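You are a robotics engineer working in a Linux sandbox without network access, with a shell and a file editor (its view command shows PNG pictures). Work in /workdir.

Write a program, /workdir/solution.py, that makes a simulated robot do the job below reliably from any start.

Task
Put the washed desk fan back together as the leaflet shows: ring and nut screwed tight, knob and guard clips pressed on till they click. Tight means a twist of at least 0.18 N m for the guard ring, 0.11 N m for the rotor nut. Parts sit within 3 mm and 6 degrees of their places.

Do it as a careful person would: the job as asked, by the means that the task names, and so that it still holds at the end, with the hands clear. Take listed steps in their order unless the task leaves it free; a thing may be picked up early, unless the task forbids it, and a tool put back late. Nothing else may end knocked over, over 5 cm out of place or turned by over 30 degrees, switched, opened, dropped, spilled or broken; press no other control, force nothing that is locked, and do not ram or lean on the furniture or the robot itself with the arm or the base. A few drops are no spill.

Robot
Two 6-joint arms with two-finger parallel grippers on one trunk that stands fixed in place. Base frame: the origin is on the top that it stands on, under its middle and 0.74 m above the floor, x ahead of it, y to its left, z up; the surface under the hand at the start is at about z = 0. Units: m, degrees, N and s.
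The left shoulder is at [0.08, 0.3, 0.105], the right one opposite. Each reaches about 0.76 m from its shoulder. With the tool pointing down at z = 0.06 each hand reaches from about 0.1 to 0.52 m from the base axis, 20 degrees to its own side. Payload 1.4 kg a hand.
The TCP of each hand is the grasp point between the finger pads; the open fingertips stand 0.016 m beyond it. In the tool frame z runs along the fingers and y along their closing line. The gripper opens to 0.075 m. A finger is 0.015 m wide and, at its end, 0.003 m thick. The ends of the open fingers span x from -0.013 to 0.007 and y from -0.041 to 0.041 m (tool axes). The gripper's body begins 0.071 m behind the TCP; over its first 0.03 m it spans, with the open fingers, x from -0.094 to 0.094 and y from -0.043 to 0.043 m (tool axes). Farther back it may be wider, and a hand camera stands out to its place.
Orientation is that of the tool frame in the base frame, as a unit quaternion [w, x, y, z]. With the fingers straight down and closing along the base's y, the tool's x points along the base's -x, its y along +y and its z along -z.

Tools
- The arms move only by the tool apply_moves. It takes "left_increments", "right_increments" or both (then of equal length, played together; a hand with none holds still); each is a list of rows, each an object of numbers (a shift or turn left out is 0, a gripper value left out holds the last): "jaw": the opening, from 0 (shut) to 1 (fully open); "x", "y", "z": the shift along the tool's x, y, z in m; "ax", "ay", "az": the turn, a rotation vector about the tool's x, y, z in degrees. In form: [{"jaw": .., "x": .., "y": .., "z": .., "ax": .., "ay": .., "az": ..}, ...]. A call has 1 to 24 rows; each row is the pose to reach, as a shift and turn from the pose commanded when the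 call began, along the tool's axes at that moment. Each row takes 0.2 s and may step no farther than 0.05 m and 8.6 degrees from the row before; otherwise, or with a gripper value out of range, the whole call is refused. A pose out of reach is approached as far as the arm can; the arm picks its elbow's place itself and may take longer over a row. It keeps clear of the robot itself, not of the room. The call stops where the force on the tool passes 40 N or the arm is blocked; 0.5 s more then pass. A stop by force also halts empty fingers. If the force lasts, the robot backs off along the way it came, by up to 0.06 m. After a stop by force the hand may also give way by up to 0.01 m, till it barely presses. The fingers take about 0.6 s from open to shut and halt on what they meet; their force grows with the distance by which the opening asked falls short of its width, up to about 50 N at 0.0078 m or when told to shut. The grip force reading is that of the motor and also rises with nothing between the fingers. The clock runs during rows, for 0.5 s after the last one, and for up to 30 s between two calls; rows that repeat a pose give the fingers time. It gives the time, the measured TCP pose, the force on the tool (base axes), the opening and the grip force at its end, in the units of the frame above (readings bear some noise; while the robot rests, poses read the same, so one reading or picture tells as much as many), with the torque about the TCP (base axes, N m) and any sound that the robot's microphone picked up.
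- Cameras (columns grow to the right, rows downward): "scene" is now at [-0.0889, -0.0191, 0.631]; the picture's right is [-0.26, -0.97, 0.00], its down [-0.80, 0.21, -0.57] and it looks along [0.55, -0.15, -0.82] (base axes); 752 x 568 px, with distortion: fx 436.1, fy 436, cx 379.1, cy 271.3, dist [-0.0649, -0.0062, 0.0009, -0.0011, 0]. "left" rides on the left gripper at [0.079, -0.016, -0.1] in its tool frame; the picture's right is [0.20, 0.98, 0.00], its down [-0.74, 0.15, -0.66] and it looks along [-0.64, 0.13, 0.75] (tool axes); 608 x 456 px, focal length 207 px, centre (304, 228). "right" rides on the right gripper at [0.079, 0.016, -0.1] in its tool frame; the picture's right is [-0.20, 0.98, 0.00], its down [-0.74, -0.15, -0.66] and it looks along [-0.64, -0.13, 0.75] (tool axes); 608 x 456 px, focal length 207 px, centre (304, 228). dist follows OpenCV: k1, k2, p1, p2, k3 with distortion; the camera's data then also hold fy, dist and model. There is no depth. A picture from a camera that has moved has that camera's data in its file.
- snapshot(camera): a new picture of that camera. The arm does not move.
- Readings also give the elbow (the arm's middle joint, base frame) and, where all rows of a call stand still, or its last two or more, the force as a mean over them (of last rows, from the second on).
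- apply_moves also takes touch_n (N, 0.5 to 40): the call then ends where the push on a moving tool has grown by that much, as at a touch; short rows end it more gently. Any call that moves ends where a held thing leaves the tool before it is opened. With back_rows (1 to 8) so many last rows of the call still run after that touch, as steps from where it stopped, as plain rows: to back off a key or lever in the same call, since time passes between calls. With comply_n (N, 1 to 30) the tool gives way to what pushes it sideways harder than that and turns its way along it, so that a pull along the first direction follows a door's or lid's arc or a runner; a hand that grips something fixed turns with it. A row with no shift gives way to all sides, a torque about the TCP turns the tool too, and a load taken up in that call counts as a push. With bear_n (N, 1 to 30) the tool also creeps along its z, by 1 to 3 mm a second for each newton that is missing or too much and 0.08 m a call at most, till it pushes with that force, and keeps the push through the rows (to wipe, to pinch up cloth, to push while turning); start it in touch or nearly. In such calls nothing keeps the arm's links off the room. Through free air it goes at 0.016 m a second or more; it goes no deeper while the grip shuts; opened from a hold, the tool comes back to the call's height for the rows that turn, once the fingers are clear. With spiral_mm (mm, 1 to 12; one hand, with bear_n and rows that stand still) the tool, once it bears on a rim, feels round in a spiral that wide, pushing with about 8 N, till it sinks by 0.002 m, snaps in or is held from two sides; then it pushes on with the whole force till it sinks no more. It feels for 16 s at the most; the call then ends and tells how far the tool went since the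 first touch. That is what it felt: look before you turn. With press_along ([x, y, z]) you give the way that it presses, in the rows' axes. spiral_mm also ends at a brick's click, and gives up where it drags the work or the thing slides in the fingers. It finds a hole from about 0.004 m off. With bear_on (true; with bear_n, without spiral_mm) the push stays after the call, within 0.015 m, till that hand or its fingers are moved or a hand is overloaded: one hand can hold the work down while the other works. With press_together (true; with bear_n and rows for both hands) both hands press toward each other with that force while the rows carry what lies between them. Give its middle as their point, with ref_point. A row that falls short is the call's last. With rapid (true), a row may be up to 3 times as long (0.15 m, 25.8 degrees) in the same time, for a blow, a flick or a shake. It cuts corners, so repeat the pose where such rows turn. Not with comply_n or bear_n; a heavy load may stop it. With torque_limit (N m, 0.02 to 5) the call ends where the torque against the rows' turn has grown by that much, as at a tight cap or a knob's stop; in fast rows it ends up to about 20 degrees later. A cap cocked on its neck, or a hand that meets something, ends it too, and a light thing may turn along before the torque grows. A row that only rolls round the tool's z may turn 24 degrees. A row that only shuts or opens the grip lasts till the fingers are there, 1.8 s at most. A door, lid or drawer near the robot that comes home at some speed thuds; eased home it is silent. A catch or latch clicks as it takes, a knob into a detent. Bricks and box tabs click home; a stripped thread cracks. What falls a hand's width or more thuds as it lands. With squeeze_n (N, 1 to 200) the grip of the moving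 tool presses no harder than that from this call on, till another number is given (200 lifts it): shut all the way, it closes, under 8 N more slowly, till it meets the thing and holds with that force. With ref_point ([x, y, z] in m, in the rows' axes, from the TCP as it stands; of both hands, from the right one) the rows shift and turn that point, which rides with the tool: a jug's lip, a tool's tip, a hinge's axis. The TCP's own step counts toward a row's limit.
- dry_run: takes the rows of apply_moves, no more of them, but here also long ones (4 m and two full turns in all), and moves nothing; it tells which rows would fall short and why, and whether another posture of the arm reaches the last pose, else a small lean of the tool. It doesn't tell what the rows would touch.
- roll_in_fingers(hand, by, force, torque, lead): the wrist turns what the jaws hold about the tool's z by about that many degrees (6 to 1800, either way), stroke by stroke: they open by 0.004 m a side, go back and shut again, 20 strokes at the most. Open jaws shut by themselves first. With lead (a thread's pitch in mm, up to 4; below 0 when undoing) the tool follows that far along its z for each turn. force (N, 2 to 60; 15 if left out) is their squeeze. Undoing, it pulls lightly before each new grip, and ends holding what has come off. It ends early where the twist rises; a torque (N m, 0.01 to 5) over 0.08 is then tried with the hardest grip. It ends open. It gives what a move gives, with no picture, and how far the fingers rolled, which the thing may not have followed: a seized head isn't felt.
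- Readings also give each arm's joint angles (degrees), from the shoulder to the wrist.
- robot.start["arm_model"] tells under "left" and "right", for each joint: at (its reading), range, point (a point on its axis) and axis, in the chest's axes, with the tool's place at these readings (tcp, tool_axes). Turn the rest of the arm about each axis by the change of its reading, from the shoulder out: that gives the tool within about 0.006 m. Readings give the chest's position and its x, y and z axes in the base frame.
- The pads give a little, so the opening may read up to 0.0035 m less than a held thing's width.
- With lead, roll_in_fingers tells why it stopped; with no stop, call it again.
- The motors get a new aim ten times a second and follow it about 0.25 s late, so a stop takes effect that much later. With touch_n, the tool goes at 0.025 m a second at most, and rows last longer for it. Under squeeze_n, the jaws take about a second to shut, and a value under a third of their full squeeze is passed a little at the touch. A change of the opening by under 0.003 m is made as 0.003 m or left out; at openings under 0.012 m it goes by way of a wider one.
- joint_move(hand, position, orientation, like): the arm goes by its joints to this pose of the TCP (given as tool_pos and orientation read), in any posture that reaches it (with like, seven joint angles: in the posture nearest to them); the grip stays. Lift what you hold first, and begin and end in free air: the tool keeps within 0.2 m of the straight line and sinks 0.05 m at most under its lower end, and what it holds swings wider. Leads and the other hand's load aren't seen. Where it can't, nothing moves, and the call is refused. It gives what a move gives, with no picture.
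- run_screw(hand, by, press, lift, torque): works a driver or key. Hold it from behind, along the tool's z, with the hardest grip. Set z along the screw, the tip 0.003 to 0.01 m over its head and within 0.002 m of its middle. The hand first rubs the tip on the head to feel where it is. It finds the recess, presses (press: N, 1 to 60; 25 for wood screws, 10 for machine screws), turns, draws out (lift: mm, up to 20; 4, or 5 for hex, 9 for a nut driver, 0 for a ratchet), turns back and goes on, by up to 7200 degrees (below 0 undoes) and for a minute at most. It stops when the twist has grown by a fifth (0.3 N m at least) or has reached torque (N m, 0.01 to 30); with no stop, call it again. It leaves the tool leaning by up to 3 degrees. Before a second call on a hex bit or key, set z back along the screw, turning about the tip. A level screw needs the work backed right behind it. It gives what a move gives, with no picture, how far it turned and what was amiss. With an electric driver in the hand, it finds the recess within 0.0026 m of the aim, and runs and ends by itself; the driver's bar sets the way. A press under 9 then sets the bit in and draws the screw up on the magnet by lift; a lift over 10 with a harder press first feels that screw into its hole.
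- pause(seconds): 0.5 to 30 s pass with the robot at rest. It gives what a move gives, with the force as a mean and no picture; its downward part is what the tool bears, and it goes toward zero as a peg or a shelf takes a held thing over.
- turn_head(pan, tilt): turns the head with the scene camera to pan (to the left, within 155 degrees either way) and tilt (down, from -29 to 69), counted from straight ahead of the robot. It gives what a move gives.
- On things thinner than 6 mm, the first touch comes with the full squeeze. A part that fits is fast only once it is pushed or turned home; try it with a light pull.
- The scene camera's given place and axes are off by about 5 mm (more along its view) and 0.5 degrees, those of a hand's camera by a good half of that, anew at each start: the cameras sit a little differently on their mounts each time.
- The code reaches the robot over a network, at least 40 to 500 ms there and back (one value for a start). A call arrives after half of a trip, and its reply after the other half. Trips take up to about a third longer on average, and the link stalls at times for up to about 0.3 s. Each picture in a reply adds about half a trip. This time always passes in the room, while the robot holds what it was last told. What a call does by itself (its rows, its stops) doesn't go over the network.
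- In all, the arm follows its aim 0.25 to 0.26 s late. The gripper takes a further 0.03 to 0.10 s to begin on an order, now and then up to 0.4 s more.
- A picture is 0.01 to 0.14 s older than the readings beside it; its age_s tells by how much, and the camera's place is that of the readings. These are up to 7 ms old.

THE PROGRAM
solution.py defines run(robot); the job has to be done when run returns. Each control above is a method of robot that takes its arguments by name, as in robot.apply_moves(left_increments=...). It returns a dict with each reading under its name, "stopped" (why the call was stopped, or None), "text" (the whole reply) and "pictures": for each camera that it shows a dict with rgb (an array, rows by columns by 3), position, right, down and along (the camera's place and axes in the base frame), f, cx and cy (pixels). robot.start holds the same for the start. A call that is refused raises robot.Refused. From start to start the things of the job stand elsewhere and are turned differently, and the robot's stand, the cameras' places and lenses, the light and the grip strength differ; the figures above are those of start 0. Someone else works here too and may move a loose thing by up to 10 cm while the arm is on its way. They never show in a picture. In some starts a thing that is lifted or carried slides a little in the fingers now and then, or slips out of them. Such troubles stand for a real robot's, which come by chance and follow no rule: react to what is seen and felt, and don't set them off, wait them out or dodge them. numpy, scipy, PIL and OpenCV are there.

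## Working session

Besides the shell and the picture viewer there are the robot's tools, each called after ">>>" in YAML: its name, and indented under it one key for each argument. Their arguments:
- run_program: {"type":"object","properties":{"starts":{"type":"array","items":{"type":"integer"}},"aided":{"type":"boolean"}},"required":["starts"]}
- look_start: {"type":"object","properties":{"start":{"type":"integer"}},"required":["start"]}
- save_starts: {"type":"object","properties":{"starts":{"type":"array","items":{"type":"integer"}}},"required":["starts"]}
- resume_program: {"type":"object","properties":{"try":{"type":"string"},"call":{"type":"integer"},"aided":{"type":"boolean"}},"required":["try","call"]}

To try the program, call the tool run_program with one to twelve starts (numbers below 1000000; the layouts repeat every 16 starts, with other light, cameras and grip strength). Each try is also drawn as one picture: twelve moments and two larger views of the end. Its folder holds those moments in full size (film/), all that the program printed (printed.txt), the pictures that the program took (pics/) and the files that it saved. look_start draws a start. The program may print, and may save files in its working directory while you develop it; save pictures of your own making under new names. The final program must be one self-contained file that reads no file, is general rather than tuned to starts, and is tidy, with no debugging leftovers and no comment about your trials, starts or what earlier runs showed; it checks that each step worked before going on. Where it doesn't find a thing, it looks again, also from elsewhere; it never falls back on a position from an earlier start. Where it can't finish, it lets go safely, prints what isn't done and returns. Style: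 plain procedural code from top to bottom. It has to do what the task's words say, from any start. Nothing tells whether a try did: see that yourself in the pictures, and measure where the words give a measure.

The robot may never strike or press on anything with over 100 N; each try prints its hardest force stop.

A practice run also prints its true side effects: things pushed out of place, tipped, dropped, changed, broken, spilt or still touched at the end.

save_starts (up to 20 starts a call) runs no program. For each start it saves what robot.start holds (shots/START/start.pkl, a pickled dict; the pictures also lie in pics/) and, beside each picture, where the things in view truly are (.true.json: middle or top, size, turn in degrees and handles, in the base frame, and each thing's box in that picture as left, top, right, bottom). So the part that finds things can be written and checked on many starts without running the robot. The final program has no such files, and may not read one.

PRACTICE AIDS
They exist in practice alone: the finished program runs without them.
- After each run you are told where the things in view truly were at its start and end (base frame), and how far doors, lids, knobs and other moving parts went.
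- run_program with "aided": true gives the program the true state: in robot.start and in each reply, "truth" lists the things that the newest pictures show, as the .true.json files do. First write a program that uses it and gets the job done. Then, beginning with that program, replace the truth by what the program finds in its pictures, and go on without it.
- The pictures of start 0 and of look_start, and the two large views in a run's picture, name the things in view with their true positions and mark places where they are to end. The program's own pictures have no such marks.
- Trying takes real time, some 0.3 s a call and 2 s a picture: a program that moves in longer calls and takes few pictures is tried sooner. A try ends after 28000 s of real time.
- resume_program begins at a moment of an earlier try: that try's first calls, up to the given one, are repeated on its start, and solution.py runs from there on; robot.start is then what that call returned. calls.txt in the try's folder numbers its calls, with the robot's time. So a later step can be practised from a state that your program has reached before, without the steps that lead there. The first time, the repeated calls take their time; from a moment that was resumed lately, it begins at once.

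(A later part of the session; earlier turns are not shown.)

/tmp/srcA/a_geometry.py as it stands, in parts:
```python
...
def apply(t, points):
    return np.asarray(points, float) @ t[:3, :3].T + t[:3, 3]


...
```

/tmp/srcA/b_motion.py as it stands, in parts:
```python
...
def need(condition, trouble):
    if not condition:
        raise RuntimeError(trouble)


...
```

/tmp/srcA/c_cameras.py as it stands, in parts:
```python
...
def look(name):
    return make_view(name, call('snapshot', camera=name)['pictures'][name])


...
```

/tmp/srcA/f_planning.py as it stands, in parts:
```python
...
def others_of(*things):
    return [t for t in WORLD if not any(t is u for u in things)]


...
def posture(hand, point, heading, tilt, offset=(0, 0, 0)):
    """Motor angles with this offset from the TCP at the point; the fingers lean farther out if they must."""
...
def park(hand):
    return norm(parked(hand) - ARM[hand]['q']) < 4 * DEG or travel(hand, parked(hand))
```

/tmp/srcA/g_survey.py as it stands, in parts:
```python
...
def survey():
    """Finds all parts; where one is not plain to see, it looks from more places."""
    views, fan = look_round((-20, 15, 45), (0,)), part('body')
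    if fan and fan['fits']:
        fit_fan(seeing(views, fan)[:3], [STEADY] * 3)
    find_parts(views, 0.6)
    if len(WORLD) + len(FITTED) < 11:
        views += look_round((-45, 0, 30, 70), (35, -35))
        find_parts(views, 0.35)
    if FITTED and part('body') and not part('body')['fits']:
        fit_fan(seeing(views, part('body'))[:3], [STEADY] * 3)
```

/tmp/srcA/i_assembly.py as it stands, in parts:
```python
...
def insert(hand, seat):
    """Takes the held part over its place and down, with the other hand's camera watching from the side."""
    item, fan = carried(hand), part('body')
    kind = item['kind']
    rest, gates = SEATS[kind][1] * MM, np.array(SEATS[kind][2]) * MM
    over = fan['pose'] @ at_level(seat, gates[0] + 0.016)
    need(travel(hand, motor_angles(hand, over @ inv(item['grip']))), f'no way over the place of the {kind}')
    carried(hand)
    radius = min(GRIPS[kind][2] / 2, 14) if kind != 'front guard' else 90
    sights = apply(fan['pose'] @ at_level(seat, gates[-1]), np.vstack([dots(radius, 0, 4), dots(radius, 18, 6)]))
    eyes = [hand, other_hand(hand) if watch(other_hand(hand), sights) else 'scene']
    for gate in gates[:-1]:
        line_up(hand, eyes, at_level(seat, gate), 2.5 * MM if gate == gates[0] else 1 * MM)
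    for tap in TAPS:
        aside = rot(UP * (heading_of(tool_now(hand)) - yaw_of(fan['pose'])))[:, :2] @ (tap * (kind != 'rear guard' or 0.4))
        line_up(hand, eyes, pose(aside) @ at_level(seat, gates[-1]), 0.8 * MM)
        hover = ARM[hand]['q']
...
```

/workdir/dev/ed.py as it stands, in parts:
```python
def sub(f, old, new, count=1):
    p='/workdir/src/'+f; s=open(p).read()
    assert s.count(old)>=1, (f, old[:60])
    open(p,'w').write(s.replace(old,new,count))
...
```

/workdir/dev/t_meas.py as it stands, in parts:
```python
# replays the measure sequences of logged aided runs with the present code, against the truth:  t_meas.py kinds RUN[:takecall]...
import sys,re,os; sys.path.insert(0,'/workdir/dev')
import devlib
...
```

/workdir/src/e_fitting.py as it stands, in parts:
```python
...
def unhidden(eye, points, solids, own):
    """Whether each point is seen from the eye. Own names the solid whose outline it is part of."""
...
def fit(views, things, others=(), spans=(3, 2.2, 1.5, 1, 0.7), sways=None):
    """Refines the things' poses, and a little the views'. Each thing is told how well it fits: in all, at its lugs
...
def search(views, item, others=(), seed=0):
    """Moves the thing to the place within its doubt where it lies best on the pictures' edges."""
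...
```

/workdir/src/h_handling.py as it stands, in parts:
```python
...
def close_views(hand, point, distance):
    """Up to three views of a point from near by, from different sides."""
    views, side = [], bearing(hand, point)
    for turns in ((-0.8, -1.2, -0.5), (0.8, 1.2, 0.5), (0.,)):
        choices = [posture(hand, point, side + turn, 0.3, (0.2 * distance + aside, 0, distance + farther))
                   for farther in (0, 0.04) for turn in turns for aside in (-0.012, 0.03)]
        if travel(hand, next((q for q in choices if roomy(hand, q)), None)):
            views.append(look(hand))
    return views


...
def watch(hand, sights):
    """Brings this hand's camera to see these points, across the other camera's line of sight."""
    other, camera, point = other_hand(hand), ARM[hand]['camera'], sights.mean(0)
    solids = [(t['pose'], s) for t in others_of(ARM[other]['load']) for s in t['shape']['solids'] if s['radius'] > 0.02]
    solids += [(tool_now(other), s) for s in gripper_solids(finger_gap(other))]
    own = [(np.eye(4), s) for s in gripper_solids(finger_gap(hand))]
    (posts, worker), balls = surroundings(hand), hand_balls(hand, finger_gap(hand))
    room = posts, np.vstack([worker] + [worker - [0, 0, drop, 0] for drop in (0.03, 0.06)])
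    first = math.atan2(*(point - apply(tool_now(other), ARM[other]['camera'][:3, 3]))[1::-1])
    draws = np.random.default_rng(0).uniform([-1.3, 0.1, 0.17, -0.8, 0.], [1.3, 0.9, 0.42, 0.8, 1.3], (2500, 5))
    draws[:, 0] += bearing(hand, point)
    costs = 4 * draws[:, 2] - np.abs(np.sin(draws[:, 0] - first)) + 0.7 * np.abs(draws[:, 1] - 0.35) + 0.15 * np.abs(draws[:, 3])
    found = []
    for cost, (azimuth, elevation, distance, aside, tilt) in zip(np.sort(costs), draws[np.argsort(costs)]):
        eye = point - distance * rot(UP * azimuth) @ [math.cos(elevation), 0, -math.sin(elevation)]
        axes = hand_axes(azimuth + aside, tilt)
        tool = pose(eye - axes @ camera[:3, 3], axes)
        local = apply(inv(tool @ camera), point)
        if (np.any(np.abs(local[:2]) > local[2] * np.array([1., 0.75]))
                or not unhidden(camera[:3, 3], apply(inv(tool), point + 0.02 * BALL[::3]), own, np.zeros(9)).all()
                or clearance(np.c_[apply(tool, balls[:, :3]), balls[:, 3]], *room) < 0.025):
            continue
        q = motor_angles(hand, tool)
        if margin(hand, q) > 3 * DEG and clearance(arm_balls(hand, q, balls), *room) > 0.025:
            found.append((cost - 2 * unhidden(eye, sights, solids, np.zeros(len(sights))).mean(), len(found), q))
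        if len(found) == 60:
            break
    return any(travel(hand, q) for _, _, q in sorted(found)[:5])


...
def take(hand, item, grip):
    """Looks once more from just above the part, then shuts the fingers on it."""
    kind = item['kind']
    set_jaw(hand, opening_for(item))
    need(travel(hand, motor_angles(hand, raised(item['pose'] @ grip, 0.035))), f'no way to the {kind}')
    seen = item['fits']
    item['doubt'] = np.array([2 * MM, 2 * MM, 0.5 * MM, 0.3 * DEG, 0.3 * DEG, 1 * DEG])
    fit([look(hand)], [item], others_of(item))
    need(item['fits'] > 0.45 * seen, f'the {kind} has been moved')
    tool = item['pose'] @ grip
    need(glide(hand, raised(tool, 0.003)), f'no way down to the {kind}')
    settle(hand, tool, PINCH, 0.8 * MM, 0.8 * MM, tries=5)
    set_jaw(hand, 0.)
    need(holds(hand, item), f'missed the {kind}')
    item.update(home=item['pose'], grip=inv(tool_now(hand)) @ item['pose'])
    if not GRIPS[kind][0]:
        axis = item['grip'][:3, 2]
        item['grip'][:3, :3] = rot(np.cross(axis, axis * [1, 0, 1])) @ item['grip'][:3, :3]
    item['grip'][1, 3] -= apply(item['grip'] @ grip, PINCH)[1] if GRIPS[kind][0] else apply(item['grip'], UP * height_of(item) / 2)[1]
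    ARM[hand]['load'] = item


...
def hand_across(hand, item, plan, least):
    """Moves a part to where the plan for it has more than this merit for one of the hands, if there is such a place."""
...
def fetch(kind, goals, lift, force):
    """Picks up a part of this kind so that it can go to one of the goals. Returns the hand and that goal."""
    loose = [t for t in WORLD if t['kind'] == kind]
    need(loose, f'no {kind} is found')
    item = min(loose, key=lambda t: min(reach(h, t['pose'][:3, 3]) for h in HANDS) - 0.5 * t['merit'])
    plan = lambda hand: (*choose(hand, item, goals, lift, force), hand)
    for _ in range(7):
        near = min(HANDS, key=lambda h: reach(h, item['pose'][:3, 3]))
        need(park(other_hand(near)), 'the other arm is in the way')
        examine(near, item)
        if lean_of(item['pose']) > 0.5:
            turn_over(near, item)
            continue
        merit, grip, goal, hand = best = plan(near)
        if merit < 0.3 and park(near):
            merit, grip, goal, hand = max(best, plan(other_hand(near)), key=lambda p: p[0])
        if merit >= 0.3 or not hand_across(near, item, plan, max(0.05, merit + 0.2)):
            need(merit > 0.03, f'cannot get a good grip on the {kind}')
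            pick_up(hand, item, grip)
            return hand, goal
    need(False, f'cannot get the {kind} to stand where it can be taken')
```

```bash
cd /workdir && cat src/e_fitting.py src/f_planning.py
```

```text
# ----------------------------------------------------------------- fitting
# A thing is a dict with its kind, its pose and its doubt: how far that pose may be off, along
# and about the base axes or those of its frame. Fitting moves things till their outlines lie on
# the pictures' edges.

RIGID, STEADY, LOOSE = (1e-6, 1e-6), (0.4 * MM, 0.08 * DEG), (4 * MM, 1 * DEG)    # how far a view may sway


def thing(kind, place, across=3 * MM, up=1.5 * MM, lean=0.3 * DEG, turn=2 * DEG):
    return dict(kind=kind, shape=SHAPES[kind], pose=place, doubt=np.array([across, across, up, lean, lean, turn]), fits=0.)


def colour_share(rgb, colour):
    """From 0 to 1, how much these pixels look like the colour."""
    r, g, b = np.moveaxis(np.log(np.asarray(rgb, np.float32) + 6), -1, 0)
    if colour == 'green':
        value = (np.minimum(g - r, g - b) - 0.05) / 0.08
    elif colour == 'orange':
        value = (r - g - 0.42) / 0.2
    else:
        value = np.minimum((r - g + 0.04) / 0.06, (0.33 - r + g) / 0.1)
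    return np.clip(value + 0.5, 0, 1)


def blockers(view, things):
    """The solids that may hide something in this view, each with its pose."""
    found = [(t['pose'], s) for t in things for s in t['shape']['solids']]
    for hand, (q, slack, opening) in view['arms'].items():
        if (hand, 'solids') not in view:
            view[hand, 'solids'] = gripper_solids(opening)
        own = view['pose'] @ inv(ARM[hand]['camera'] @ ARM[hand]['mount'])
        tool = own if hand == view['name'] else true_tool(hand, q, slack)
        found += [(tool, s) for s in view[hand, 'solids']]
    return found


def unhidden(eye, points, solids, own):
    """Whether each point is seen from the eye. Own names the solid whose outline it is part of."""
    seen = np.ones(len(points), bool)
    length = np.linalg.norm(points - eye, axis=1)
    ways = (points - eye) / length[:, None]
    for place, s in solids:
        centre = apply(place, s['centre']) - eye
        near = np.flatnonzero(seen & (centre @ centre - (ways @ centre) ** 2 < s['radius'] ** 2) & (own != id(s)))
        normals = s['planes'][:, :3] @ place[:3, :3].T
        rate = ways[near] @ normals.T
        cross = -(normals @ (eye - place[:3, 3]) + s['planes'][:, 3]) / np.where(np.abs(rate) < 1e-9, 1e-9, rate)
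        enter, leave = np.where(rate < 0, cross, 0).max(1), np.where(rate < 0, 9, cross).min(1)
        seen[near] = np.minimum(leave, length[near]) - enter < np.where(leave > length[near] - MM, 1.2 * MM, 0.)
    return seen


def outline_of(view, place, s, spacing):
    """Points and tangents round a solid's silhouette."""
    local = apply(inv(view['pose']) @ place, s['points'])
    if local[:, 2].min() < 0.005:
        return np.zeros((0, 2, 3))
    flat = local[:, :2] / local[:, 2:] * view['f']
    order = cv2.convexHull(flat.astype(np.float32), returnPoints=False).ravel()
    order = np.append(order, order[0])
    way = np.append(0, np.cumsum(np.linalg.norm(np.diff(flat[order], axis=0), axis=1) + 1e-9))
    stops = np.linspace(0, way[-1], int(np.clip(way[-1] / spacing, 12, 240)), endpoint=False)
    k = np.searchsorted(way, stops, 'right') - 1
    a, b = s['points'][order[k]], s['points'][order[k + 1]]
    points = a + (b - a) * ((stops - way[k]) / np.diff(way)[k])[:, None]
    return np.stack([points, (b - a) / np.linalg.norm(b - a, axis=1)[:, None]], 1)


def traces(view, item, solids, spacing=2.5):
    """The visible points of a thing's outlines, edges and wires, with their normals in the picture."""
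    form, place, eye = item['shape'], item['pose'], view['pose'][:3, 3]
    to_eye = apply(inv(place), eye) - form['edges'][:, 0]
    facing = np.einsum('nkj,nj->nk', form['edges'][:, 2:], to_eye / np.linalg.norm(to_eye, axis=1)[:, None]).max(1) > 0.05
    groups = [('edge', 0, form['edges'][facing, :2]), ('wire', 0, form['wires'])]
    groups += [(s['colour'], id(s), outline_of(view, place, s, spacing)) for s in form['solids'] if s['colour']]
    rows = np.vstack([g[2] for g in groups])
    sort, own = (np.repeat([g[k] for g in groups], [len(g[2]) for g in groups]) for k in (0, 1))
    points = apply(place, rows[:, 0])
    pixels = project(view, points)
    along = project(view, points + 1e-4 * rows[:, 1] @ place[:3, :3].T) - pixels
    along /= np.linalg.norm(along, axis=1)[:, None] + 1e-12
    depth = apply(inv(view['pose']), points)[:, 2]
    keep = inside(view, pixels, 3) & (depth > 0.02)
    keep[keep] = unhidden(eye, points[keep], solids, own[keep])
    last = len(keep) - 1 - np.unique(np.round(pixels[::-1] / 1.5) @ [1, 4096], return_index=True)[1]
    keep &= np.isin(np.arange(len(keep)), last) | (own != 0)
    return dict(local=rows[keep, 0], points=points[keep], pixels=pixels[keep], sort=sort[keep], own=own[keep],
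                normals=along[keep, ::-1] * [1, -1], scale=view['f'][0] / depth[keep])


def find_edges(view, trace, span):
    """For each traced point: how far along its normal the picture's edge lies, and how clear it is."""
    if 'smooth' not in view:
        view['smooth'] = cv2.GaussianBlur(view['rgb'].astype(np.float32), (0, 0), 0.6)
    steps = np.arange(-span - 4, span + 4.1, 0.5)
    line = trace['pixels'][:, None] + steps[:, None] * trace['normals'][:, None]
    sideways = trace['normals'][:, None, ::-1] * [1, -1]
    profile = sum(sample(view['smooth'], line + k * sideways) for k in (-1, 0, 1)) / 3
    shifted = lambda k: profile[:, 8 + k:len(steps) - 8 + k]
    level = np.sqrt(shifted(0).mean(2) + 25)
    strength = np.linalg.norm(shifted(1) - shifted(-1), axis=2) / level
    for colour in ('green', 'orange', 'cream'):
        rows = trace['sort'] == colour
        within, beyond = colour_share(shifted(-4)[rows], colour), colour_share(shifted(4)[rows], colour)
        strength[rows] *= (0.15 + 0.85 * within) * (1 - 0.4 * beyond * (colour != 'cream'))
    for k, rows in ((3, trace['scale'] < 1000), (5, trace['scale'] >= 1000)):
        rows = rows & (trace['sort'] == 'wire')
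        ridge = (2 * shifted(0) - shifted(k) - shifted(-k))[rows].mean(2)
        strength[rows] = np.maximum(ridge - 0.3 * np.abs(shifted(k) - shifted(-k))[rows].mean(2), 0) / level[rows]
    steps, before, here, after = steps[9:-9], strength[:, :-2], strength[:, 1:-1], strength[:, 2:]
    merit = np.sqrt(here) * ((here >= before) & (here > after)) * np.exp(-0.5 * (steps / (0.6 * span)) ** 2)
    rows, best = np.arange(len(merit)), merit.argmax(1)
    before, here, after = before[rows, best], here[rows, best], after[rows, best]
    offset = steps[best] + np.clip(0.25 * (after - before) / np.maximum(2 * here - before - after, 1e-6), -0.25, 0.25)
    return offset, np.clip((here - 0.25) / 0.9, 0, 1) * (merit[rows, best] > 0)


def right_colour(views, item, others):
    """How much of a small part's face has its colour in these views."""
    s = item['shape']['solids'][0]
    points, shares = apply(item['pose'], s['centre'] + 0.7 * (s['points'] - s['centre'])), [[1.]]
    for view in views:
        pixels = project(view, points)
        seen = inside(view, pixels) & unhidden(view['pose'][:3, 3], points, blockers(view, others), np.zeros(len(points)))
        shares.append(colour_share(sample(view['rgb'], pixels[None])[0], s['colour'])[seen])
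    return np.concatenate(shares).mean()


def leeway(item):
    """The steps that the doubt stands for, as columns; the last one is a spin about the thing's own axis."""
    frame = item.get('frame', pose(item['pose'][:3, 3]))
    lever = np.block([[np.eye(3), skew(frame[:3, 3] - item['pose'][:3, 3])], [np.zeros((3, 3)), np.eye(3)]])
    spin = np.append(np.zeros(3), item.get('spin', 0.) * item['pose'][:3, 2])
    return np.c_[lever @ np.kron(np.eye(2), frame[:3, :3]) * item['doubt'], spin]


def fit(views, things, others=(), spans=(3, 2.2, 1.5, 1, 0.7), sways=None):
    """Refines the things' poses, and a little the views'. Each thing is told how well it fits: in all, at its lugs
    and in the last view.

    Bright things look a little larger than they are, so in each view each outline may swell or shrink."""
    views = [dict(view, doubt=np.repeat(sway, 3)) for view, sway in zip(views, sways or [STEADY] * len(views))]
    movers = list(things) + views
    first = [m['pose'] for m in movers]
    swell = np.zeros(len(things) * len(views))
    prior = block_diag(*[np.linalg.inv(s @ s.T) for s in map(leeway, movers)], np.eye(len(swell)) / 0.4 ** 2)
    for span in spans:
        rows, misses, weights, notes = [np.zeros((0, len(prior)))], [[]], [[]], [np.zeros((0, 3))]
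        for v, view in enumerate(views):
            solids = blockers(view, list(things) + list(others))
            for k, item in enumerate(things):
                trace = traces(view, item, solids)
                points = trace['points']
                if len(points) < 4:
                    continue
                pixels = round(np.clip(span * MM * np.median(trace['scale']), 2 + (span > 2), 12))
                offset, clarity = find_edges(view, trace, pixels)
                slope = np.stack([((project(view, points + e) - trace['pixels']) * trace['normals']).sum(1)
                                  for e in 1e-5 * np.eye(3)], 1) / 1e-5
                j = np.zeros((len(points), len(prior)))
                for m, sign in ((k, 1), (len(things) + v, -1)):
                    j[:, 6 * m:6 * m + 6] = sign * np.c_[slope, np.cross(points - movers[m]['pose'][:3, 3], slope)]
                outer = j[:, 6 * len(movers) + v * len(things) + k] = trace['own'] != 0
                rows, misses = rows + [j / pixels], misses + [(offset - outer * swell[v * len(things) + k]) / pixels]
                weights.append(clarity)
                notes.append(np.c_[np.tile([k, v], (len(points), 1)), np.linalg.norm(trace['local'][:, :2], axis=1)])
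        j, miss, clarity, note = (np.concatenate(a) for a in (rows, misses, weights, notes))
        drift = np.concatenate([gap(a, m['pose']) for a, m in zip(first, movers)] + [swell])
        step = np.zeros(len(prior))
        for width in (0.6, 0.4, 0.3, 0.3):
            weight = 5 * clarity / (1 + ((miss - j @ step) / width) ** 2) ** 2
            step = np.linalg.solve(j.T * weight @ j + prior, j.T * weight @ miss - prior @ drift)
        for k, mover in enumerate(movers):
            mover['pose'] = nudged(mover['pose'], step[6 * k:6 * k + 6])
        swell += step[6 * len(movers):]
    hit = (np.abs(miss - j @ step) < 0.4) * np.minimum(1, 3 * clarity)
    share = lambda chosen, usual=0.: (hit[chosen].sum() + usual * max(0, 20 - chosen.sum())) / max(20, chosen.sum())
    owner, seer, radius = note.T
    for k, item in enumerate(things):
        item.update(fits=share(owner == k), lugs=share((owner == k) & (radius > 0.094), 0.35),
                    last=share((owner == k) & (seer == len(views) - 1), 0.35))
        if not item['shape']['folds']:
            item['fits'] *= min(1., 0.15 + 1.6 * right_colour(views, item, [t for t in (*things, *others) if t is not item]))
    return views


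def edge_field(view, blur):
    """Per pixel, how surely an edge runs there and which way: the structure tensor, normalised."""
    if ('field', blur) not in view:
        image = np.sqrt(cv2.GaussianBlur(view['rgb'].astype(np.float32), (0, 0), 0.7) + 15)
        gx, gy = (cv2.Sobel(image, cv2.CV_32F, *d) / 8 for d in ((1, 0), (0, 1)))
        parts = np.stack([(gx * gx - gy * gy).sum(2), 2 * (gx * gy).sum(2), (gx * gx + gy * gy).sum(2)], 2)
        parts = parts[..., :2] / (parts[..., 2:] + 0.3 ** 2)
        view['field', blur] = cv2.GaussianBlur(parts, (0, 0), blur)
    return view['field', blur]


def scores(view, item, steps, blur, others=()):
    """How well the thing's traces lie on edges of the picture after each of these steps."""
    trace = traces(view, item, blockers(view, [item, *others]))
    pick = np.unique(np.linspace(0, len(trace['points']) - 1, 300).astype(int))[:len(trace['points'])]
    if len(pick) < 8:
        return np.zeros(len(steps))
    arms, (nx, ny) = trace['points'][pick] - item['pose'][:3, 3], trace['normals'][pick].T
    pixels = project(view, trace['points'][pick] + steps[:, None, :3] + np.cross(steps[:, None, 3:], arms))
    field = sample(edge_field(view, blur), pixels) * inside(view, pixels)[..., None]
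    return (field[..., 0] * (nx * nx - ny * ny) + field[..., 1] * 2 * nx * ny).mean(1)


def search(views, item, others=(), seed=0):
    """Moves the thing to the place within its doubt where it lies best on the pictures' edges."""
    draws = np.random.default_rng(seed).standard_normal((1200, 7)).clip(-2.2, 2.2) @ leeway(item).T
    draws[0] = 0
    for size, blur, count in ((1., 3., 1200), (0.4, 1.5, 600), (0.15, 1., 600)):
        merit = sum(scores(view, item, draws[:count] * size, blur, others) for view in views)
        item['pose'] = nudged(item['pose'], size * draws[merit.argmax()])
    return item


# ---------------------------------------------------------------- planning
# The arms and their loads are balls; what stands on the table is upright posts.

FINGER_BALLS = np.array([(3.5, 1.5, 13.5, 2.5), (-3.5, 1.5, 13.5, 2.5), (4, 2, 9, 3), (-8, 2, 9.5, 3), (3, 3, 4, 4.5),
                         (-11.5, 3, 4, 4.5), (2, 4, -5, 6), (-8, 4, -5, 6), (-18, 4, -5, 6), (-1, 6, -20, 9), (-16, 6, -20, 9),
                         (-30, 6, -21, 9), (-4, 9, -42, 13), (-25, 9, -42, 13), (-47, 9, -42, 13)]) * MM
PALM_BALLS = np.array([*[(x, y, -80, 24) for x in (-10, -45, -80) for y in (-28, 0, 28)], (-44, 0, -115, 42),
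                       (25, 0, -105, 18), (55, 0, -108, 18)]) * MM
MAST = np.array([0, 0, 0.05, 0.7])
RIM = 0.011    # the height of the trays


def part(kind):
    return next((t for t in WORLD if t['kind'] == kind), None)


def others_of(*things):
    return [t for t in WORLD if not any(t is u for u in things)]


def missing(kind):
    """How many parts of this kind are still to go on the body."""
    return (4 if kind == 'clip' else 1) - sum(t['kind'] == kind for t in FITTED)


def fan_shape():
    """The body with the parts on it. The rear guard has some play, so once that is on, it alone tells the turn."""
    form = SHAPES['body'] if missing('rear guard') else plain(SHAPES['body'], 0.01)
    for item in FITTED:
        shown = plain(item['shape'], {'knob': 0., 'rotor': 0.01}.get(item['kind'], 1.))
        if item['kind'] == 'front guard':
            shown.update(solids=shown['solids'] + [DOME], wires=item['shape']['wires'])
        form = joined(form, dict(plain(shown), solids=[]) if 'turned' in item else shown, item['seat'])
    return form


def other_hand(hand):
    return HANDS[hand == 'left']


def posts_of(things):
    rows = [MAST]
    for item in things:
        posts = item['shape']['posts']
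        tops = apply(item['pose'], posts[:, [0, 1, 3]])
        grown = posts[:, 2] + (0.008 if lean_of(item['pose']) > 0.5 else 0)
        rows += list(np.c_[tops[:, :2], grown, np.maximum(tops[:, 2], item['pose'][2, 3] + posts[:, 2] * math.sin(lean_of(item['pose'])))])
    return np.array(rows)


def hand_balls(hand, opening):
    finger = FINGER_BALLS + [0, opening / 2, 0, 0]
    return np.vstack([finger, finger * [1, -1, 1, 1], PALM_BALLS, [*ARM[hand]['camera'][:3, 3] + [0.006, 0, -0.005], 0.02]])


def load_balls(hand):
    load = ARM[hand]['load']
    if load is None:
        return np.zeros((0, 4))
    form = load['shape']
    points = np.vstack([form['edges'][::5, 0]] + [s['points'][::3] for s in form['solids']])
    points = points[::1 + len(points) // 90]
    return np.c_[apply(load['grip'], points), np.full(len(points), 2 * MM)]


def arm_balls(hand, q, carried):
    """The balls of an arm at these angles; carried are those that ride with the tool."""
    tool, points, _ = chain(hand, link_angles(hand, q))
    wrist = apply(tool, WRIST)
    links = np.vstack([np.linspace(points[2], points[3], 5), np.linspace(points[1], points[2], 4)[1:3],
                       wrist, wrist + 1.5 * (points[4] - wrist)])
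    balls = np.vstack([np.c_[apply(tool, carried[:, :3]), carried[:, 3]], np.c_[links, np.full(len(links), 0.045)]])
    balls[:, :3] = apply(footing(hand), balls[:, :3])
    return balls


def surroundings(hand, ignore=()):
    """The posts, and the balls of the other arm and of both shoulders."""
    other = other_hand(hand)
    posts = np.vstack([posts_of(others_of(*ignore, *[ARM[h]['load'] for h in HANDS])), FLOOR['heaps']])
    carried = np.vstack([hand_balls(other, finger_gap(other)), load_balls(other)])
    shoulders = [(*ARM[h]['point'][0, :2], z, radius) for h in HANDS for z, radius in ((0.04, 0.04), (0.105, 0.055))]
    return posts, np.vstack([arm_balls(other, ARM[other]['q'], carried), shoulders])


def post_room(balls, posts):
    """How far each ball's middle is from the nearest post."""
    across = np.linalg.norm(balls[:, None, :2] - posts[:, :2], axis=2) - posts[:, 2]
    above = balls[:, 2:3] - posts[:, 3]
    return (np.hypot(np.maximum(across, 0), np.maximum(above, 0)) + np.minimum(np.maximum(across, above), 0)).min(1, initial=1.)


def clearance(balls, posts, others, floor=RIM):
    """The least room round these balls. The floor counts for the small ones; the large ones stay above the trays."""
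    x, y, z, radius = balls.T
    to_arm = (np.linalg.norm(balls[:, None, :3] - others[:, :3], axis=2) - others[:, 3]).min(1) - 0.01
    to_leaflet = (FLOOR['back'] - x) * 0.91 + np.minimum(z, 0.4) * 0.42
    to_sides = np.minimum(FLOOR['side']['left'] - y, FLOOR['side']['right'] + y)
    to_floor = z - np.where(radius > 7 * MM, RIM, floor)
    return float((np.minimum.reduce([post_room(balls, posts), to_arm, to_leaflet, to_sides, to_floor]) - radius).min())


def roomy(hand, q, room=0.012):
    return q is not None and clearance(arm_balls(hand, q, hand_balls(hand, finger_gap(hand))), *surroundings(hand)) > room


def posture(hand, point, heading, tilt, offset=(0, 0, 0)):
    """Motor angles with this offset from the TCP at the point; the fingers lean farther out if they must."""
    for extra in range(0, 60, 3):
        axes = hand_axes(heading, tilt + extra * DEG)
        q = motor_angles(hand, pose(point - axes @ np.array(offset, float), axes))
        if margin(hand, q) > 3 * DEG:
            return q
    return None


def ways_out(hand, q):
    """Postures above this one, from which the arm may swing."""
    tool = true_tool(hand, q)
    place, side = tool[:3, 3], bearing(hand, tool[:3, 3])
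    heading, tilt = heading_of(tool), tilt_of(tool)
    found = [q]
    for height in (0.12, 0.18, 0.24, 0.3, 0.36):
        if height > place[2] + 0.02:
            found.append(posture(hand, np.append(place[:2], height), side + wrap(heading - side) * (1 if height < 0.2 else 0.5), tilt))
    for height in (0.2, 0.28, 0.36):
        found.append(posture(hand, around(hand, side, min(0.22, reach(hand, place)), height), side, 0.3))
    return [q for q in found if q is not None]


def route(hand, goal):
    """Corners of a path to these motor angles that keeps clear of everything, or None."""
    start, room = ARM[hand]['q'], surroundings(hand)
    carried = np.vstack([hand_balls(hand, finger_gap(hand)), load_balls(hand)])
    free = lambda q: clearance(arm_balls(hand, q, carried), *room)
    at_start, at_goal, least = free(start), free(goal), min(margin(hand, start), margin(hand, goal), 2 * DEG) - 2 * DEG
    length = lambda a, b: norm((a - b) * [0.4, 0.45, 0.35, 0.2, 0.15, 0.06])
    known = {}

    def passable(a, b, wide):
        key = a.tobytes(), b.tobytes(), wide
        if key not in known:
            steps = np.linspace(a, b, 2 + int(length(a, b) / 0.012))[1:]
            known[key] = all(free(q) > min(wide, at_start - 0.003 + 0.2 * length(q, start), at_goal - 0.003 + 0.2 * length(q, goal))
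                             and margin(hand, q) > least for q in steps[np.argsort(np.arange(len(steps)) % 4, kind='stable')])
        return known[key]

    first, last = ways_out(hand, start), ways_out(hand, goal)
    ways = [[start, a, b, goal] for a in first for b in last]
    ways += [[start, a, c, d, b, goal] for a in first[1:3] for c in first[-3:] for d in last[-3:] for b in last[1:3]]
    for wide, count in ((0.025, 0), (0.012, 0), (0.012, 30), (0.005, 30)):
        draws = np.random.default_rng(0).normal((start + goal) / 2, 0.3 + np.abs(start - goal) / 2, (8 * count, 6))
        detours = [[start, a, c, b, goal] for c in [c for c in draws if margin(hand, c) > 0.1 and free(c) > 0.03][:count]
                   for a in first[:3] for b in last[:3]]
        for way in sorted(ways + detours, key=lambda way: sum(map(length, way, way[1:]))):
            legs = [(a, b) for a, b in zip(way, way[1:]) if a is not b]
            if all(passable(a, b, wide) for a, b in legs):
                return [start] + [b for _, b in legs]
    return None


def travel(hand, goal):
    corners = route(hand, goal) if goal is not None else None
    return corners is not None and drive(hand, paced(hand, corners, 0.025 if ARM[hand]['load'] else 0.035), learn=True)


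def parked(hand):
    """A posture out of the other arm's way, as far to the side as there is room."""
    for angle in np.radians((60, 45, 30, 15)) * (1 if hand == 'left' else -1):
        q = posture(hand, around(hand, angle, 0.19, 0.26), angle, 0.5)
        balls = arm_balls(hand, q, hand_balls(hand, FULL_GAP))
        if (np.abs(balls[:, 1]) + balls[:, 3]).max() < FLOOR['side'][hand] - 0.02:
            break
    return q


def park(hand):
    return norm(parked(hand) - ARM[hand]['q']) < 4 * DEG or travel(hand, parked(hand))
```

```bash
cd /workdir && cp -r src src_046pre && cat > /tmp/e1.py <<'EOF'
import sys; sys.path.insert(0,'/workdir/dev')
from ed import sub, between
sub('h_handling.py', """            found.append((cost - 2 * unhidden(eye, sights, solids, np.zeros(len(sights))).mean(), len(found), q))
""", """            local = apply(inv(tool @ camera), sights)
            seen = unhidden(eye, sights, solids, np.zeros(len(sights))) & np.all(np.abs(local[:, :2]) < local[:, 2:] * [1.35, 1.], 1)
            found.append((cost - 3 * seen.mean(), len(found), q))
""")
sub('i_assembly.py', "if kind != 'front guard' else 90", "if kind != 'front guard' else 101")
sub('g_survey.py', "    if fan and fan['fits']:\n", "    if fan and (FITTED or fan['fits']):\n")
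sub('e_fitting.py', """    return dict(kind=kind, shape=SHAPES[kind], pose=place, doubt=np.array([across, across, up, lean, lean, turn]), fits=0.)
""", """    doubt = np.array([across, across, up, lean, lean, turn])
    return dict(kind=kind, shape=SHAPES[kind], pose=place, doubt=doubt, fits=0., lugs=0.)
""")
sub('h_handling.py', """    seen = item['fits']
    item['doubt'] = np.array([2 * MM, 2 * MM, 0.5 * MM, 0.3 * DEG, 0.3 * DEG, 1 * DEG])
    fit([look(hand)], [item], others_of(item))
    need(item['fits'] > 0.45 * seen, f'the {kind} has been moved')
""", """    views, guesses = [look(hand)], []
    for k, across in enumerate((2 * MM, 4 * MM)):
        guess = dict(item, doubt=np.array([across, across, 0.5 * MM, 0.3 * DEG, 0.3 * DEG, 1 * DEG]))
        fit(views, [search(views, guess, others_of(item)) if k else guess], others_of(item))
        guesses.append((guess['fits'] - 0.08 * k, -k, guess))
        if guess['fits'] > 0.75 * item['fits']:
            break
    need(max(guesses)[0] > 0.45 * item['fits'], f'the {kind} has been moved')
    item.update(max(guesses)[2])
""")
sub('h_handling.py', """        if merit < 0.3 and park(near):""", """        if merit < 0.45 and park(near):""")
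sub('h_handling.py', """        if merit >= 0.3 or not hand_across(near, item, plan, max(0.05, merit + 0.2)):""", """        if merit >= 0.45 or not hand_across(near, item, plan, max(0.05, merit + 0.2)):""")
sub('h_handling.py', """        choices = [posture(hand, point, side + turn, 0.3, (0.2 * distance + aside, 0, distance + farther))
                   for farther in (0, 0.04) for turn in turns for aside in (-0.012, 0.03)]
""", """        choices = (posture(hand, point, side + turn, tilt, (0.2 * distance + aside, 0, distance + farther))
                   for tilt in (0.3, 0.6, 0.9) for farther in (0, 0.04) for turn in turns for aside in (-0.012, 0.03))
""")
EOF
python /tmp/e1.py && python dev/lint.py | grep -v "unused local"; grep -n "choose" runs/045*/log.txt | awk '{$1="";print}' | grep -o "choose.*tilt" | sort | awk '{print $2,$3,$4,$5,$6}' | column -c 200 | head -40
```

```text
unused {'blade'}
twice set()
2274 lines; longest 140bash: column: command not found
```

```bash
cd /workdir && ls runs | tail -20; cat dev/t_plan.py | head -40; cat dev/lg.sh
```

```text
036_start149
037_start147
038_start147
039_start147
040_start147
041_start147
042_start150
042_start151
042_start152
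042_start153
042_start154
042_start155
043_start3
044_start3
045_start156
045_start157
045_start158
045_start159
045_start167
045_start170
import sys; sys.path.insert(0,'/workdir/dev')
from see import *
import devlib
devlib.instrument(); OUT[0]=sys.stdout
run,ck,k=sys.argv[1:4]; S,D,R=load(run); arm={h:dict(ARM[h]) for h in HANDS}; load_state(folder(run)+'/ck_%s.pkl'%ck)
NOW['reply']=[r for c,n,r in R if c<=int(ck) and 'left_tool_pos' in r][-1]
vs,t,o=D[int(k)]; vs=[with_rgb(run,v) for v in vs]; it=part(t[0]['kind']); it['pose']=t[0]['pose']
devlib.map_rims(vs,it); fan=part('body'); t0=time.time()
for h in HANDS: ARM[h]['q']=parked(h)
for h in HANDS: devlib.choose(h,it,[fan['pose']@s for s in seats_for(it['kind'])],0.03)
print(time.time()-t0)
#!/bin/bash
# lg.sh RUN_START from to [width] : log lines between two calls
f=/workdir/runs/${1/_/_start}/log.txt
awk -F'[][ ]' -v a=$2 -v b=$3 '$2>=a && $2<=b' $f | grep -v " CK " | cut -c1-${4:-170}
```

>>> run_program:
  starts: [172,173,175,160,161,162]
  aided: true

```text
start 172: the program ran to its end; ended at 140 s after 84 calls; force stops 0; side effects: none; picture: runs/046_start172/film.png
truly, at the start (base frame, m): desk fan body middle [0.427, -0.057, 0.084], turned -87.0 degrees; rear guard middle [0.458, 0.343, 0.036], turned -57.0 degrees; fan rotor middle [0.304, -0.279, 0.02], turned -55.0 degrees; front guard middle [0.447, -0.432, 0.029], turned -90.0 degrees; speed knob middle [0.244, 0.142, 0.013], turned -44.0 degrees; guard ring middle [0.462, 0.154, 0.011], turned -91.0 degrees; rotor nut middle [0.309, 0.183, 0.015], turned 62.0 degrees; guard clip middle [0.232, 0.33, 0.013], turned 83.0 degrees; guard clip middle [0.232, 0.296, 0.013], turned 53.0 degrees; guard clip middle [0.318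, -0.462, 0.013], turned 32.0 degrees; guard clip middle [0.31, -0.412, 0.013], turned 25.0 degrees; left fan tray middle [0.374, 0.265, 0.006], turned -91.0 degrees; right fan tray middle [0.385, -0.365, 0.006], turned -90.0 degrees; daisy t-shirt middle [0.332, 0.587, 0.044], its own corners (two of the hem, then the upper outer ends) [[0.34, 0.493, 0.003], [0.314, 0.597, 0.002], [0.461, 0.506, 0.012], [0.273, 0.518, 0.001]], the middle of its top edge [0.364, 0.697, 0.005], 12% lying open; desk fan leaflet middle [0.647, -0.045, 0.133], turned -90.0 degrees
truly, at the end (base frame, m): desk fan body middle [0.427, -0.057, 0.084], turned -87.0 degrees; rear guard middle [0.458, 0.343, 0.036], turned -57.0 degrees; fan rotor middle [0.304, -0.279, 0.02], turned -55.0 degrees; front guard middle [0.447, -0.432, 0.029], turned -90.0 degrees; speed knob middle [0.244, 0.142, 0.013], turned -44.0 degrees; guard ring middle [0.462, 0.154, 0.011], turned -91.0 degrees; rotor nut middle [0.309, 0.183, 0.015], turned 62.0 degrees; guard clip middle [0.232, 0.33, 0.013], turned 83.0 degrees; guard clip middle [0.232, 0.296, 0.013], turned 53.0 degrees; guard clip middle [0.318, -0.462, 0.013], turned 32.0 degrees; guard clip middle [0.31, -0.412, 0.013], turned 25.0 degrees; right fan tray middle [0.385, -0.365, 0.006], turned -90.0 degrees; daisy t-shirt middle [0.332, 0.587, 0.044], its own corners (two of the hem, then the upper outer ends) [[0.34, 0.493, 0.003], [0.314, 0.597, 0.002], [0.461, 0.506, 0.012], [0.273, 0.518, 0.001]], the middle of its top edge [0.364, 0.697, 0.005], 12% lying open; left fan tray middle [0.374, 0.265, 0.006], turned -91.0 degrees
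Setback: cannot look at the body.
Setback: cannot look at the body.
Setback: cannot look at the body.
Setback: cannot look at the body.
Setback: cannot look at the body.
Setback: cannot look at the body.
Setback: cannot look at the body.
Not done: place_body body, mount knob, mount rear guard, mount ring, screw ring, mount rotor, mount nut, screw nut, mount front guard, mount clip, mount clip, mount clip, mount clip

start 173: the program ran to its end; ended at 137 s after 84 calls; force stops 0; side effects: none; picture: runs/046_start173/film.png
truly, at the start (base frame, m): desk fan body middle [0.419, 0.2, 0.084], turned -88.0 degrees; rear guard middle [0.443, 0.537, 0.036], turned -90.0 degrees; fan rotor middle [0.304, -0.079, 0.02], turned -55.0 degrees; front guard middle [0.447, -0.232, 0.029], turned -90.0 degrees; speed knob middle [0.385, 0.343, 0.013], turned 114.0 degrees; guard ring middle [0.475, 0.365, 0.011], turned -90.0 degrees; rotor nut middle [0.339, 0.391, 0.015], turned 90.0 degrees; guard clip middle [0.261, 0.461, 0.013], turned -66.0 degrees; guard clip middle [0.22, 0.298, 0.008], turned -55.0 degrees; guard clip middle [0.212, -0.313, 0.008], turned 132.0 degrees; guard clip middle [0.335, -0.222, 0.013], turned -56.0 degrees; right fan tray middle [0.385, -0.165, 0.006], turned -90.0 degrees; left fan tray middle [0.385, 0.475, 0.006], turned -90.0 degrees; desk fan leaflet middle [0.647, 0.155, 0.133], turned -90.0 degrees
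truly, at the end (base frame, m): desk fan body middle [0.419, 0.2, 0.084], turned -88.0 degrees; rear guard middle [0.443, 0.537, 0.036], turned -90.0 degrees; fan rotor middle [0.304, -0.079, 0.02], turned -55.0 degrees; front guard middle [0.447, -0.232, 0.029], turned -90.0 degrees; speed knob middle [0.385, 0.343, 0.013], turned 114.0 degrees; guard ring middle [0.475, 0.365, 0.011], turned -90.0 degrees; rotor nut middle [0.339, 0.391, 0.015], turned 90.0 degrees; guard clip middle [0.261, 0.461, 0.013], turned -66.0 degrees; guard clip middle [0.22, 0.298, 0.008], turned -55.0 degrees; guard clip middle [0.212, -0.313, 0.008], turned 132.0 degrees; guard clip middle [0.335, -0.222, 0.013], turned -56.0 degrees; left fan tray middle [0.385, 0.475, 0.006], turned -90.0 degrees; right fan tray middle [0.385, -0.165, 0.006], turned -90.0 degrees
Setback: cannot look at the body.
Setback: cannot look at the body.
Setback: cannot look at the body.
Setback: cannot look at the body.
Setback: cannot look at the body.
Setback: cannot look at the body.
Setback: cannot look at the body.
Not done: place_body body, mount knob, mount rear guard, mount ring, screw ring, mount rotor, mount nut, screw nut, mount front guard, mount clip, mount clip, mount clip, mount clip

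start 175: the program ran to its end; ended at 160 s after 84 calls; force stops 0; side effects: none; picture: runs/046_start175/film.png
truly, at the start (base frame, m): desk fan body middle [0.422, -0.08, 0.084], turned 95.0 degrees; rear guard middle [0.365, 0.378, 0.036], turned 2.0 degrees; fan rotor middle [0.292, -0.298, 0.02], turned -53.0 degrees; front guard middle [0.44, -0.446, 0.029], turned -88.0 degrees; speed knob middle [0.376, 0.168, 0.013], turned -88.0 degrees; guard ring middle [0.442, 0.164, 0.011], turned -74.0 degrees; rotor nut middle [0.301, 0.137, 0.015], turned -35.0 degrees; guard clip middle [0.24, 0.128, 0.013], turned 4.0 degrees; guard clip middle [0.269, 0.245, 0.013], turned -86.0 degrees; guard clip middle [0.317, -0.532, 0.013], turned -37.0 degrees; left fan tray middle [0.368, 0.272, 0.006], turned -87.0 degrees; right fan tray middle [0.376, -0.381, 0.006], turned -88.0 degrees; daisy t-shirt middle [0.332, 0.587, 0.044], its own corners (two of the hem, then the upper outer ends) [[0.34, 0.493, 0.003], [0.314, 0.597, 0.002], [0.461, 0.506, 0.012], [0.273, 0.518, 0.001]], the middle of its top edge [0.364, 0.697, 0.005], 12% lying open; desk fan leaflet middle [0.647, -0.045, 0.133], turned -90.0 degrees
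truly, at the end (base frame, m): desk fan body middle [0.422, -0.08, 0.084], turned 95.0 degrees; rear guard middle [0.365, 0.378, 0.036], turned 2.0 degrees; fan rotor middle [0.292, -0.298, 0.02], turned -53.0 degrees; front guard middle [0.44, -0.446, 0.029], turned -88.0 degrees; speed knob middle [0.376, 0.168, 0.013], turned -88.0 degrees; guard ring middle [0.442, 0.164, 0.011], turned -74.0 degrees; rotor nut middle [0.301, 0.137, 0.015], turned -35.0 degrees; guard clip middle [0.24, 0.128, 0.013], turned 4.0 degrees; guard clip middle [0.269, 0.245, 0.013], turned -86.0 degrees; guard clip middle [0.229, -0.466, 0.013], turned -118.0 degrees; guard clip middle [0.317, -0.532, 0.013], turned -37.0 degrees; right fan tray middle [0.376, -0.381, 0.006], turned -88.0 degrees; daisy t-shirt middle [0.332, 0.587, 0.044], its own corners (two of the hem, then the upper outer ends) [[0.34, 0.493, 0.003], [0.314, 0.597, 0.002], [0.461, 0.506, 0.012], [0.273, 0.518, 0.001]], the middle of its top edge [0.364, 0.697, 0.005], 12% lying open; left fan tray middle [0.368, 0.272, 0.006], turned -87.0 degrees
Setback: cannot look at the body.
Setback: cannot look at the body.
Setback: cannot look at the body.
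Setback: cannot look at the body.
Setback: cannot look at the body.
Setback: cannot look at the body.
Setback: cannot look at the body.
Not done: place_body body, mount knob, mount rear guard, mount ring, screw ring, mount rotor, mount nut, screw nut, mount front guard, mount clip, mount clip, mount clip, mount clip

start 160: the program ran to its end; ended at 194 s after 112 calls; force stops 0; side effects: none; picture: runs/046_start160/film.png
truly, at the start (base frame, m): desk fan body middle [0.319, -0.182, 0.084], turned 177.0 degrees; rear guard middle [0.379, 0.214, 0.036], turned -5.0 degrees; fan rotor middle [0.254, -0.429, 0.02], turned -55.0 degrees; front guard middle [0.397, -0.582, 0.029], turned -90.0 degrees; speed knob middle [0.16, 0.234, 0.008], turned -177.0 degrees; guard ring middle [0.454, -0.006, 0.011], turned 166.0 degrees; rotor nut middle [0.217, 0.205, 0.015], turned 7.0 degrees; guard clip middle [0.19, -0.029, 0.013], turned -86.0 degrees; guard clip middle [0.263, -0.015, 0.013], turned 134.0 degrees; guard clip middle [0.434, -0.431, 0.013], turned 179.0 degrees; guard clip middle [0.284, -0.596, 0.013], turned 58.0 degrees; daisy t-shirt middle [0.282, 0.437, 0.044], its own corners (two of the hem, then the upper outer ends) [[0.29, 0.343, 0.003], [0.264, 0.447, 0.002], [0.411, 0.356, 0.012], [0.223, 0.368, 0.001]], the middle of its top edge [0.314, 0.547, 0.005], 12% lying open; right fan tray middle [0.335, -0.515, 0.006], turned -90.0 degrees; left fan tray middle [0.335, 0.125, 0.006], turned -90.0 degrees
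truly, at the end (base frame, m): desk fan body middle [0.319, -0.182, 0.084], turned 177.0 degrees; rear guard middle [0.379, 0.214, 0.036], turned -5.0 degrees; fan rotor middle [0.254, -0.429, 0.02], turned -55.0 degrees; front guard middle [0.397, -0.582, 0.029], turned -90.0 degrees; speed knob middle [0.16, 0.234, 0.008], turned -177.0 degrees; guard ring middle [0.454, -0.006, 0.011], turned 166.0 degrees; rotor nut middle [0.217, 0.205, 0.015], turned 7.0 degrees; guard clip middle [0.19, -0.029, 0.013], turned -86.0 degrees; guard clip middle [0.263, -0.015, 0.013], turned 134.0 degrees; guard clip middle [0.434, -0.431, 0.013], turned 179.0 degrees; guard clip middle [0.284, -0.596, 0.013], turned 58.0 degrees; daisy t-shirt middle [0.282, 0.437, 0.044], its own corners (two of the hem, then the upper outer ends) [[0.29, 0.343, 0.003], [0.264, 0.447, 0.002], [0.411, 0.356, 0.012], [0.223, 0.368, 0.001]], the middle of its top edge [0.314, 0.547, 0.005], 12% lying open; right fan tray middle [0.335, -0.515, 0.006], turned -90.0 degrees; left fan tray middle [0.335, 0.125, 0.006], turned -90.0 degrees; desk fan leaflet middle [0.597, -0.195, 0.133], turned -90.0 degrees
Setback: cannot look at the body.
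Setback: cannot look at the body.
Setback: cannot look at the body.
Setback: cannot look at the body.
Setback: cannot look at the body.
Setback: cannot look at the body.
Setback: cannot look at the body.
Not done: place_body body, mount knob, mount rear guard, mount ring, screw ring, mount rotor, mount nut, screw nut, mount front guard, mount clip, mount clip, mount clip, mount clip

start 161: the program ran to its end; ended at 145 s after 96 calls; force stops 0; side effects: none; picture: runs/046_start161/film.png
truly, at the start (base frame, m): desk fan body middle [0.367, -0.091, 0.084], turned -105.0 degrees; rear guard middle [0.453, 0.274, 0.037], turned 89.0 degrees; fan rotor middle [0.254, -0.329, 0.02], turned -55.0 degrees; front guard middle [0.397, -0.482, 0.029], turned -90.0 degrees; speed knob middle [0.264, 0.343, 0.013], turned -144.0 degrees; guard ring middle [0.391, 0.104, 0.011], turned -122.0 degrees; rotor nut middle [0.243, 0.212, 0.015], turned 129.0 degrees; guard clip middle [0.197, 0.124, 0.013], turned 125.0 degrees; guard clip middle [0.235, 0.146, 0.013], turned 52.0 degrees; guard clip middle [0.27, -0.569, 0.013], turned 18.0 degrees; guard clip middle [0.211, -0.498, 0.013], turned 91.0 degrees; left fan tray middle [0.335, 0.225, 0.006], turned -90.0 degrees; right fan tray middle [0.335, -0.415, 0.006], turned -90.0 degrees; daisy t-shirt middle [0.282, 0.537, 0.044], its own corners (two of the hem, then the upper outer ends) [[0.29, 0.443, 0.003], [0.264, 0.547, 0.002], [0.411, 0.456, 0.012], [0.223, 0.468, 0.001]], the middle of its top edge [0.314, 0.647, 0.005], 12% lying open; desk fan leaflet middle [0.597, -0.095, 0.133], turned -90.0 degrees
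truly, at the end (base frame, m): desk fan body middle [0.367, -0.091, 0.084], turned -105.0 degrees; rear guard middle [0.453, 0.274, 0.037], turned 89.0 degrees; fan rotor middle [0.254, -0.329, 0.02], turned -55.0 degrees; front guard middle [0.397, -0.482, 0.029], turned -90.0 degrees; speed knob middle [0.264, 0.343, 0.013], turned -144.0 degrees; guard ring middle [0.391, 0.104, 0.011], turned -122.0 degrees; rotor nut middle [0.243, 0.212, 0.015], turned 129.0 degrees; guard clip middle [0.197, 0.124, 0.013], turned 125.0 degrees; guard clip middle [0.235, 0.146, 0.013], turned 52.0 degrees; guard clip middle [0.27, -0.569, 0.013], turned 18.0 degrees; guard clip middle [0.211, -0.498, 0.013], turned 91.0 degrees; daisy t-shirt middle [0.282, 0.537, 0.044], its own corners (two of the hem, then the upper outer ends) [[0.29, 0.443, 0.003], [0.264, 0.547, 0.002], [0.411, 0.456, 0.012], [0.223, 0.468, 0.001]], the middle of its top edge [0.314, 0.647, 0.005], 12% lying open; right fan tray middle [0.335, -0.415, 0.006], turned -90.0 degrees; left fan tray middle [0.335, 0.225, 0.006], turned -90.0 degrees
Setback: cannot look at the body.
Setback: cannot look at the body.
Setback: cannot look at the body.
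Setback: cannot look at the body.
Setback: cannot look at the body.
Setback: cannot look at the body.
Setback: cannot look at the body.
Not done: place_body body, mount knob, mount rear guard, mount ring, screw ring, mount rotor, mount nut, screw nut, mount front guard, mount clip, mount clip, mount clip, mount clip

start 162: the program ran to its end; ended at 194 s after 112 calls; force stops 0; side effects: none; picture: runs/046_start162/film.png
truly, at the start (base frame, m): desk fan body middle [0.399, -0.131, 0.084], turned 100.0 degrees; rear guard middle [0.457, 0.259, 0.036], turned -164.0 degrees; fan rotor middle [0.304, -0.379, 0.02], turned -55.0 degrees; front guard middle [0.447, -0.532, 0.029], turned -90.0 degrees; speed knob middle [0.492, 0.132, 0.013], turned 99.0 degrees; guard ring middle [0.462, 0.061, 0.011], turned -84.0 degrees; rotor nut middle [0.279, 0.17, 0.015], turned 98.0 degrees; guard clip middle [0.223, 0.213, 0.013], turned -129.0 degrees; guard clip middle [0.33, 0.235, 0.013], turned -33.0 degrees; guard clip middle [0.259, -0.545, 0.013], turned -134.0 degrees; guard clip middle [0.26, -0.6, 0.013], turned 126.0 degrees; left fan tray middle [0.36, 0.16, 0.006], turned -84.0 degrees; right fan tray middle [0.385, -0.465, 0.006], turned -90.0 degrees; daisy t-shirt middle [0.332, 0.487, 0.044], its own corners (two of the hem, then the upper outer ends) [[0.34, 0.393, 0.003], [0.314, 0.497, 0.002], [0.461, 0.406, 0.012], [0.273, 0.418, 0.001]], the middle of its top edge [0.364, 0.597, 0.005], 12% lying open; desk fan leaflet middle [0.647, -0.145, 0.133], turned -90.0 degrees
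truly, at the end (base frame, m): desk fan body middle [0.399, -0.131, 0.084], turned 100.0 degrees; rear guard middle [0.457, 0.259, 0.036], turned -164.0 degrees; fan rotor middle [0.304, -0.379, 0.02], turned -55.0 degrees; front guard middle [0.447, -0.532, 0.029], turned -90.0 degrees; speed knob middle [0.492, 0.132, 0.013], turned 99.0 degrees; guard ring middle [0.462, 0.061, 0.011], turned -84.0 degrees; rotor nut middle [0.279, 0.17, 0.015], turned 98.0 degrees; guard clip middle [0.223, 0.213, 0.013], turned -129.0 degrees; guard clip middle [0.33, 0.235, 0.013], turned -33.0 degrees; guard clip middle [0.259, -0.545, 0.013], turned -134.0 degrees; guard clip middle [0.26, -0.6, 0.013], turned 126.0 degrees; daisy t-shirt middle [0.332, 0.487, 0.044], its own corners (two of the hem, then the upper outer ends) [[0.34, 0.393, 0.003], [0.314, 0.497, 0.002], [0.461, 0.406, 0.012], [0.273, 0.418, 0.001]], the middle of its top edge [0.364, 0.597, 0.005], 12% lying open; right fan tray middle [0.385, -0.465, 0.006], turned -90.0 degrees; left fan tray middle [0.36, 0.16, 0.006], turned -84.0 degrees
Setback: cannot look at the body.
Setback: cannot look at the body.
Setback: cannot look at the body.
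Setback: cannot look at the body.
Setback: cannot look at the body.
Setback: cannot look at the body.
Setback: cannot look at the body.
Not done: place_body body, mount knob, mount rear guard, mount ring, screw ring, mount rotor, mount nut, screw nut, mount front guard, mount clip, mount clip, mount clip, mount clip
```

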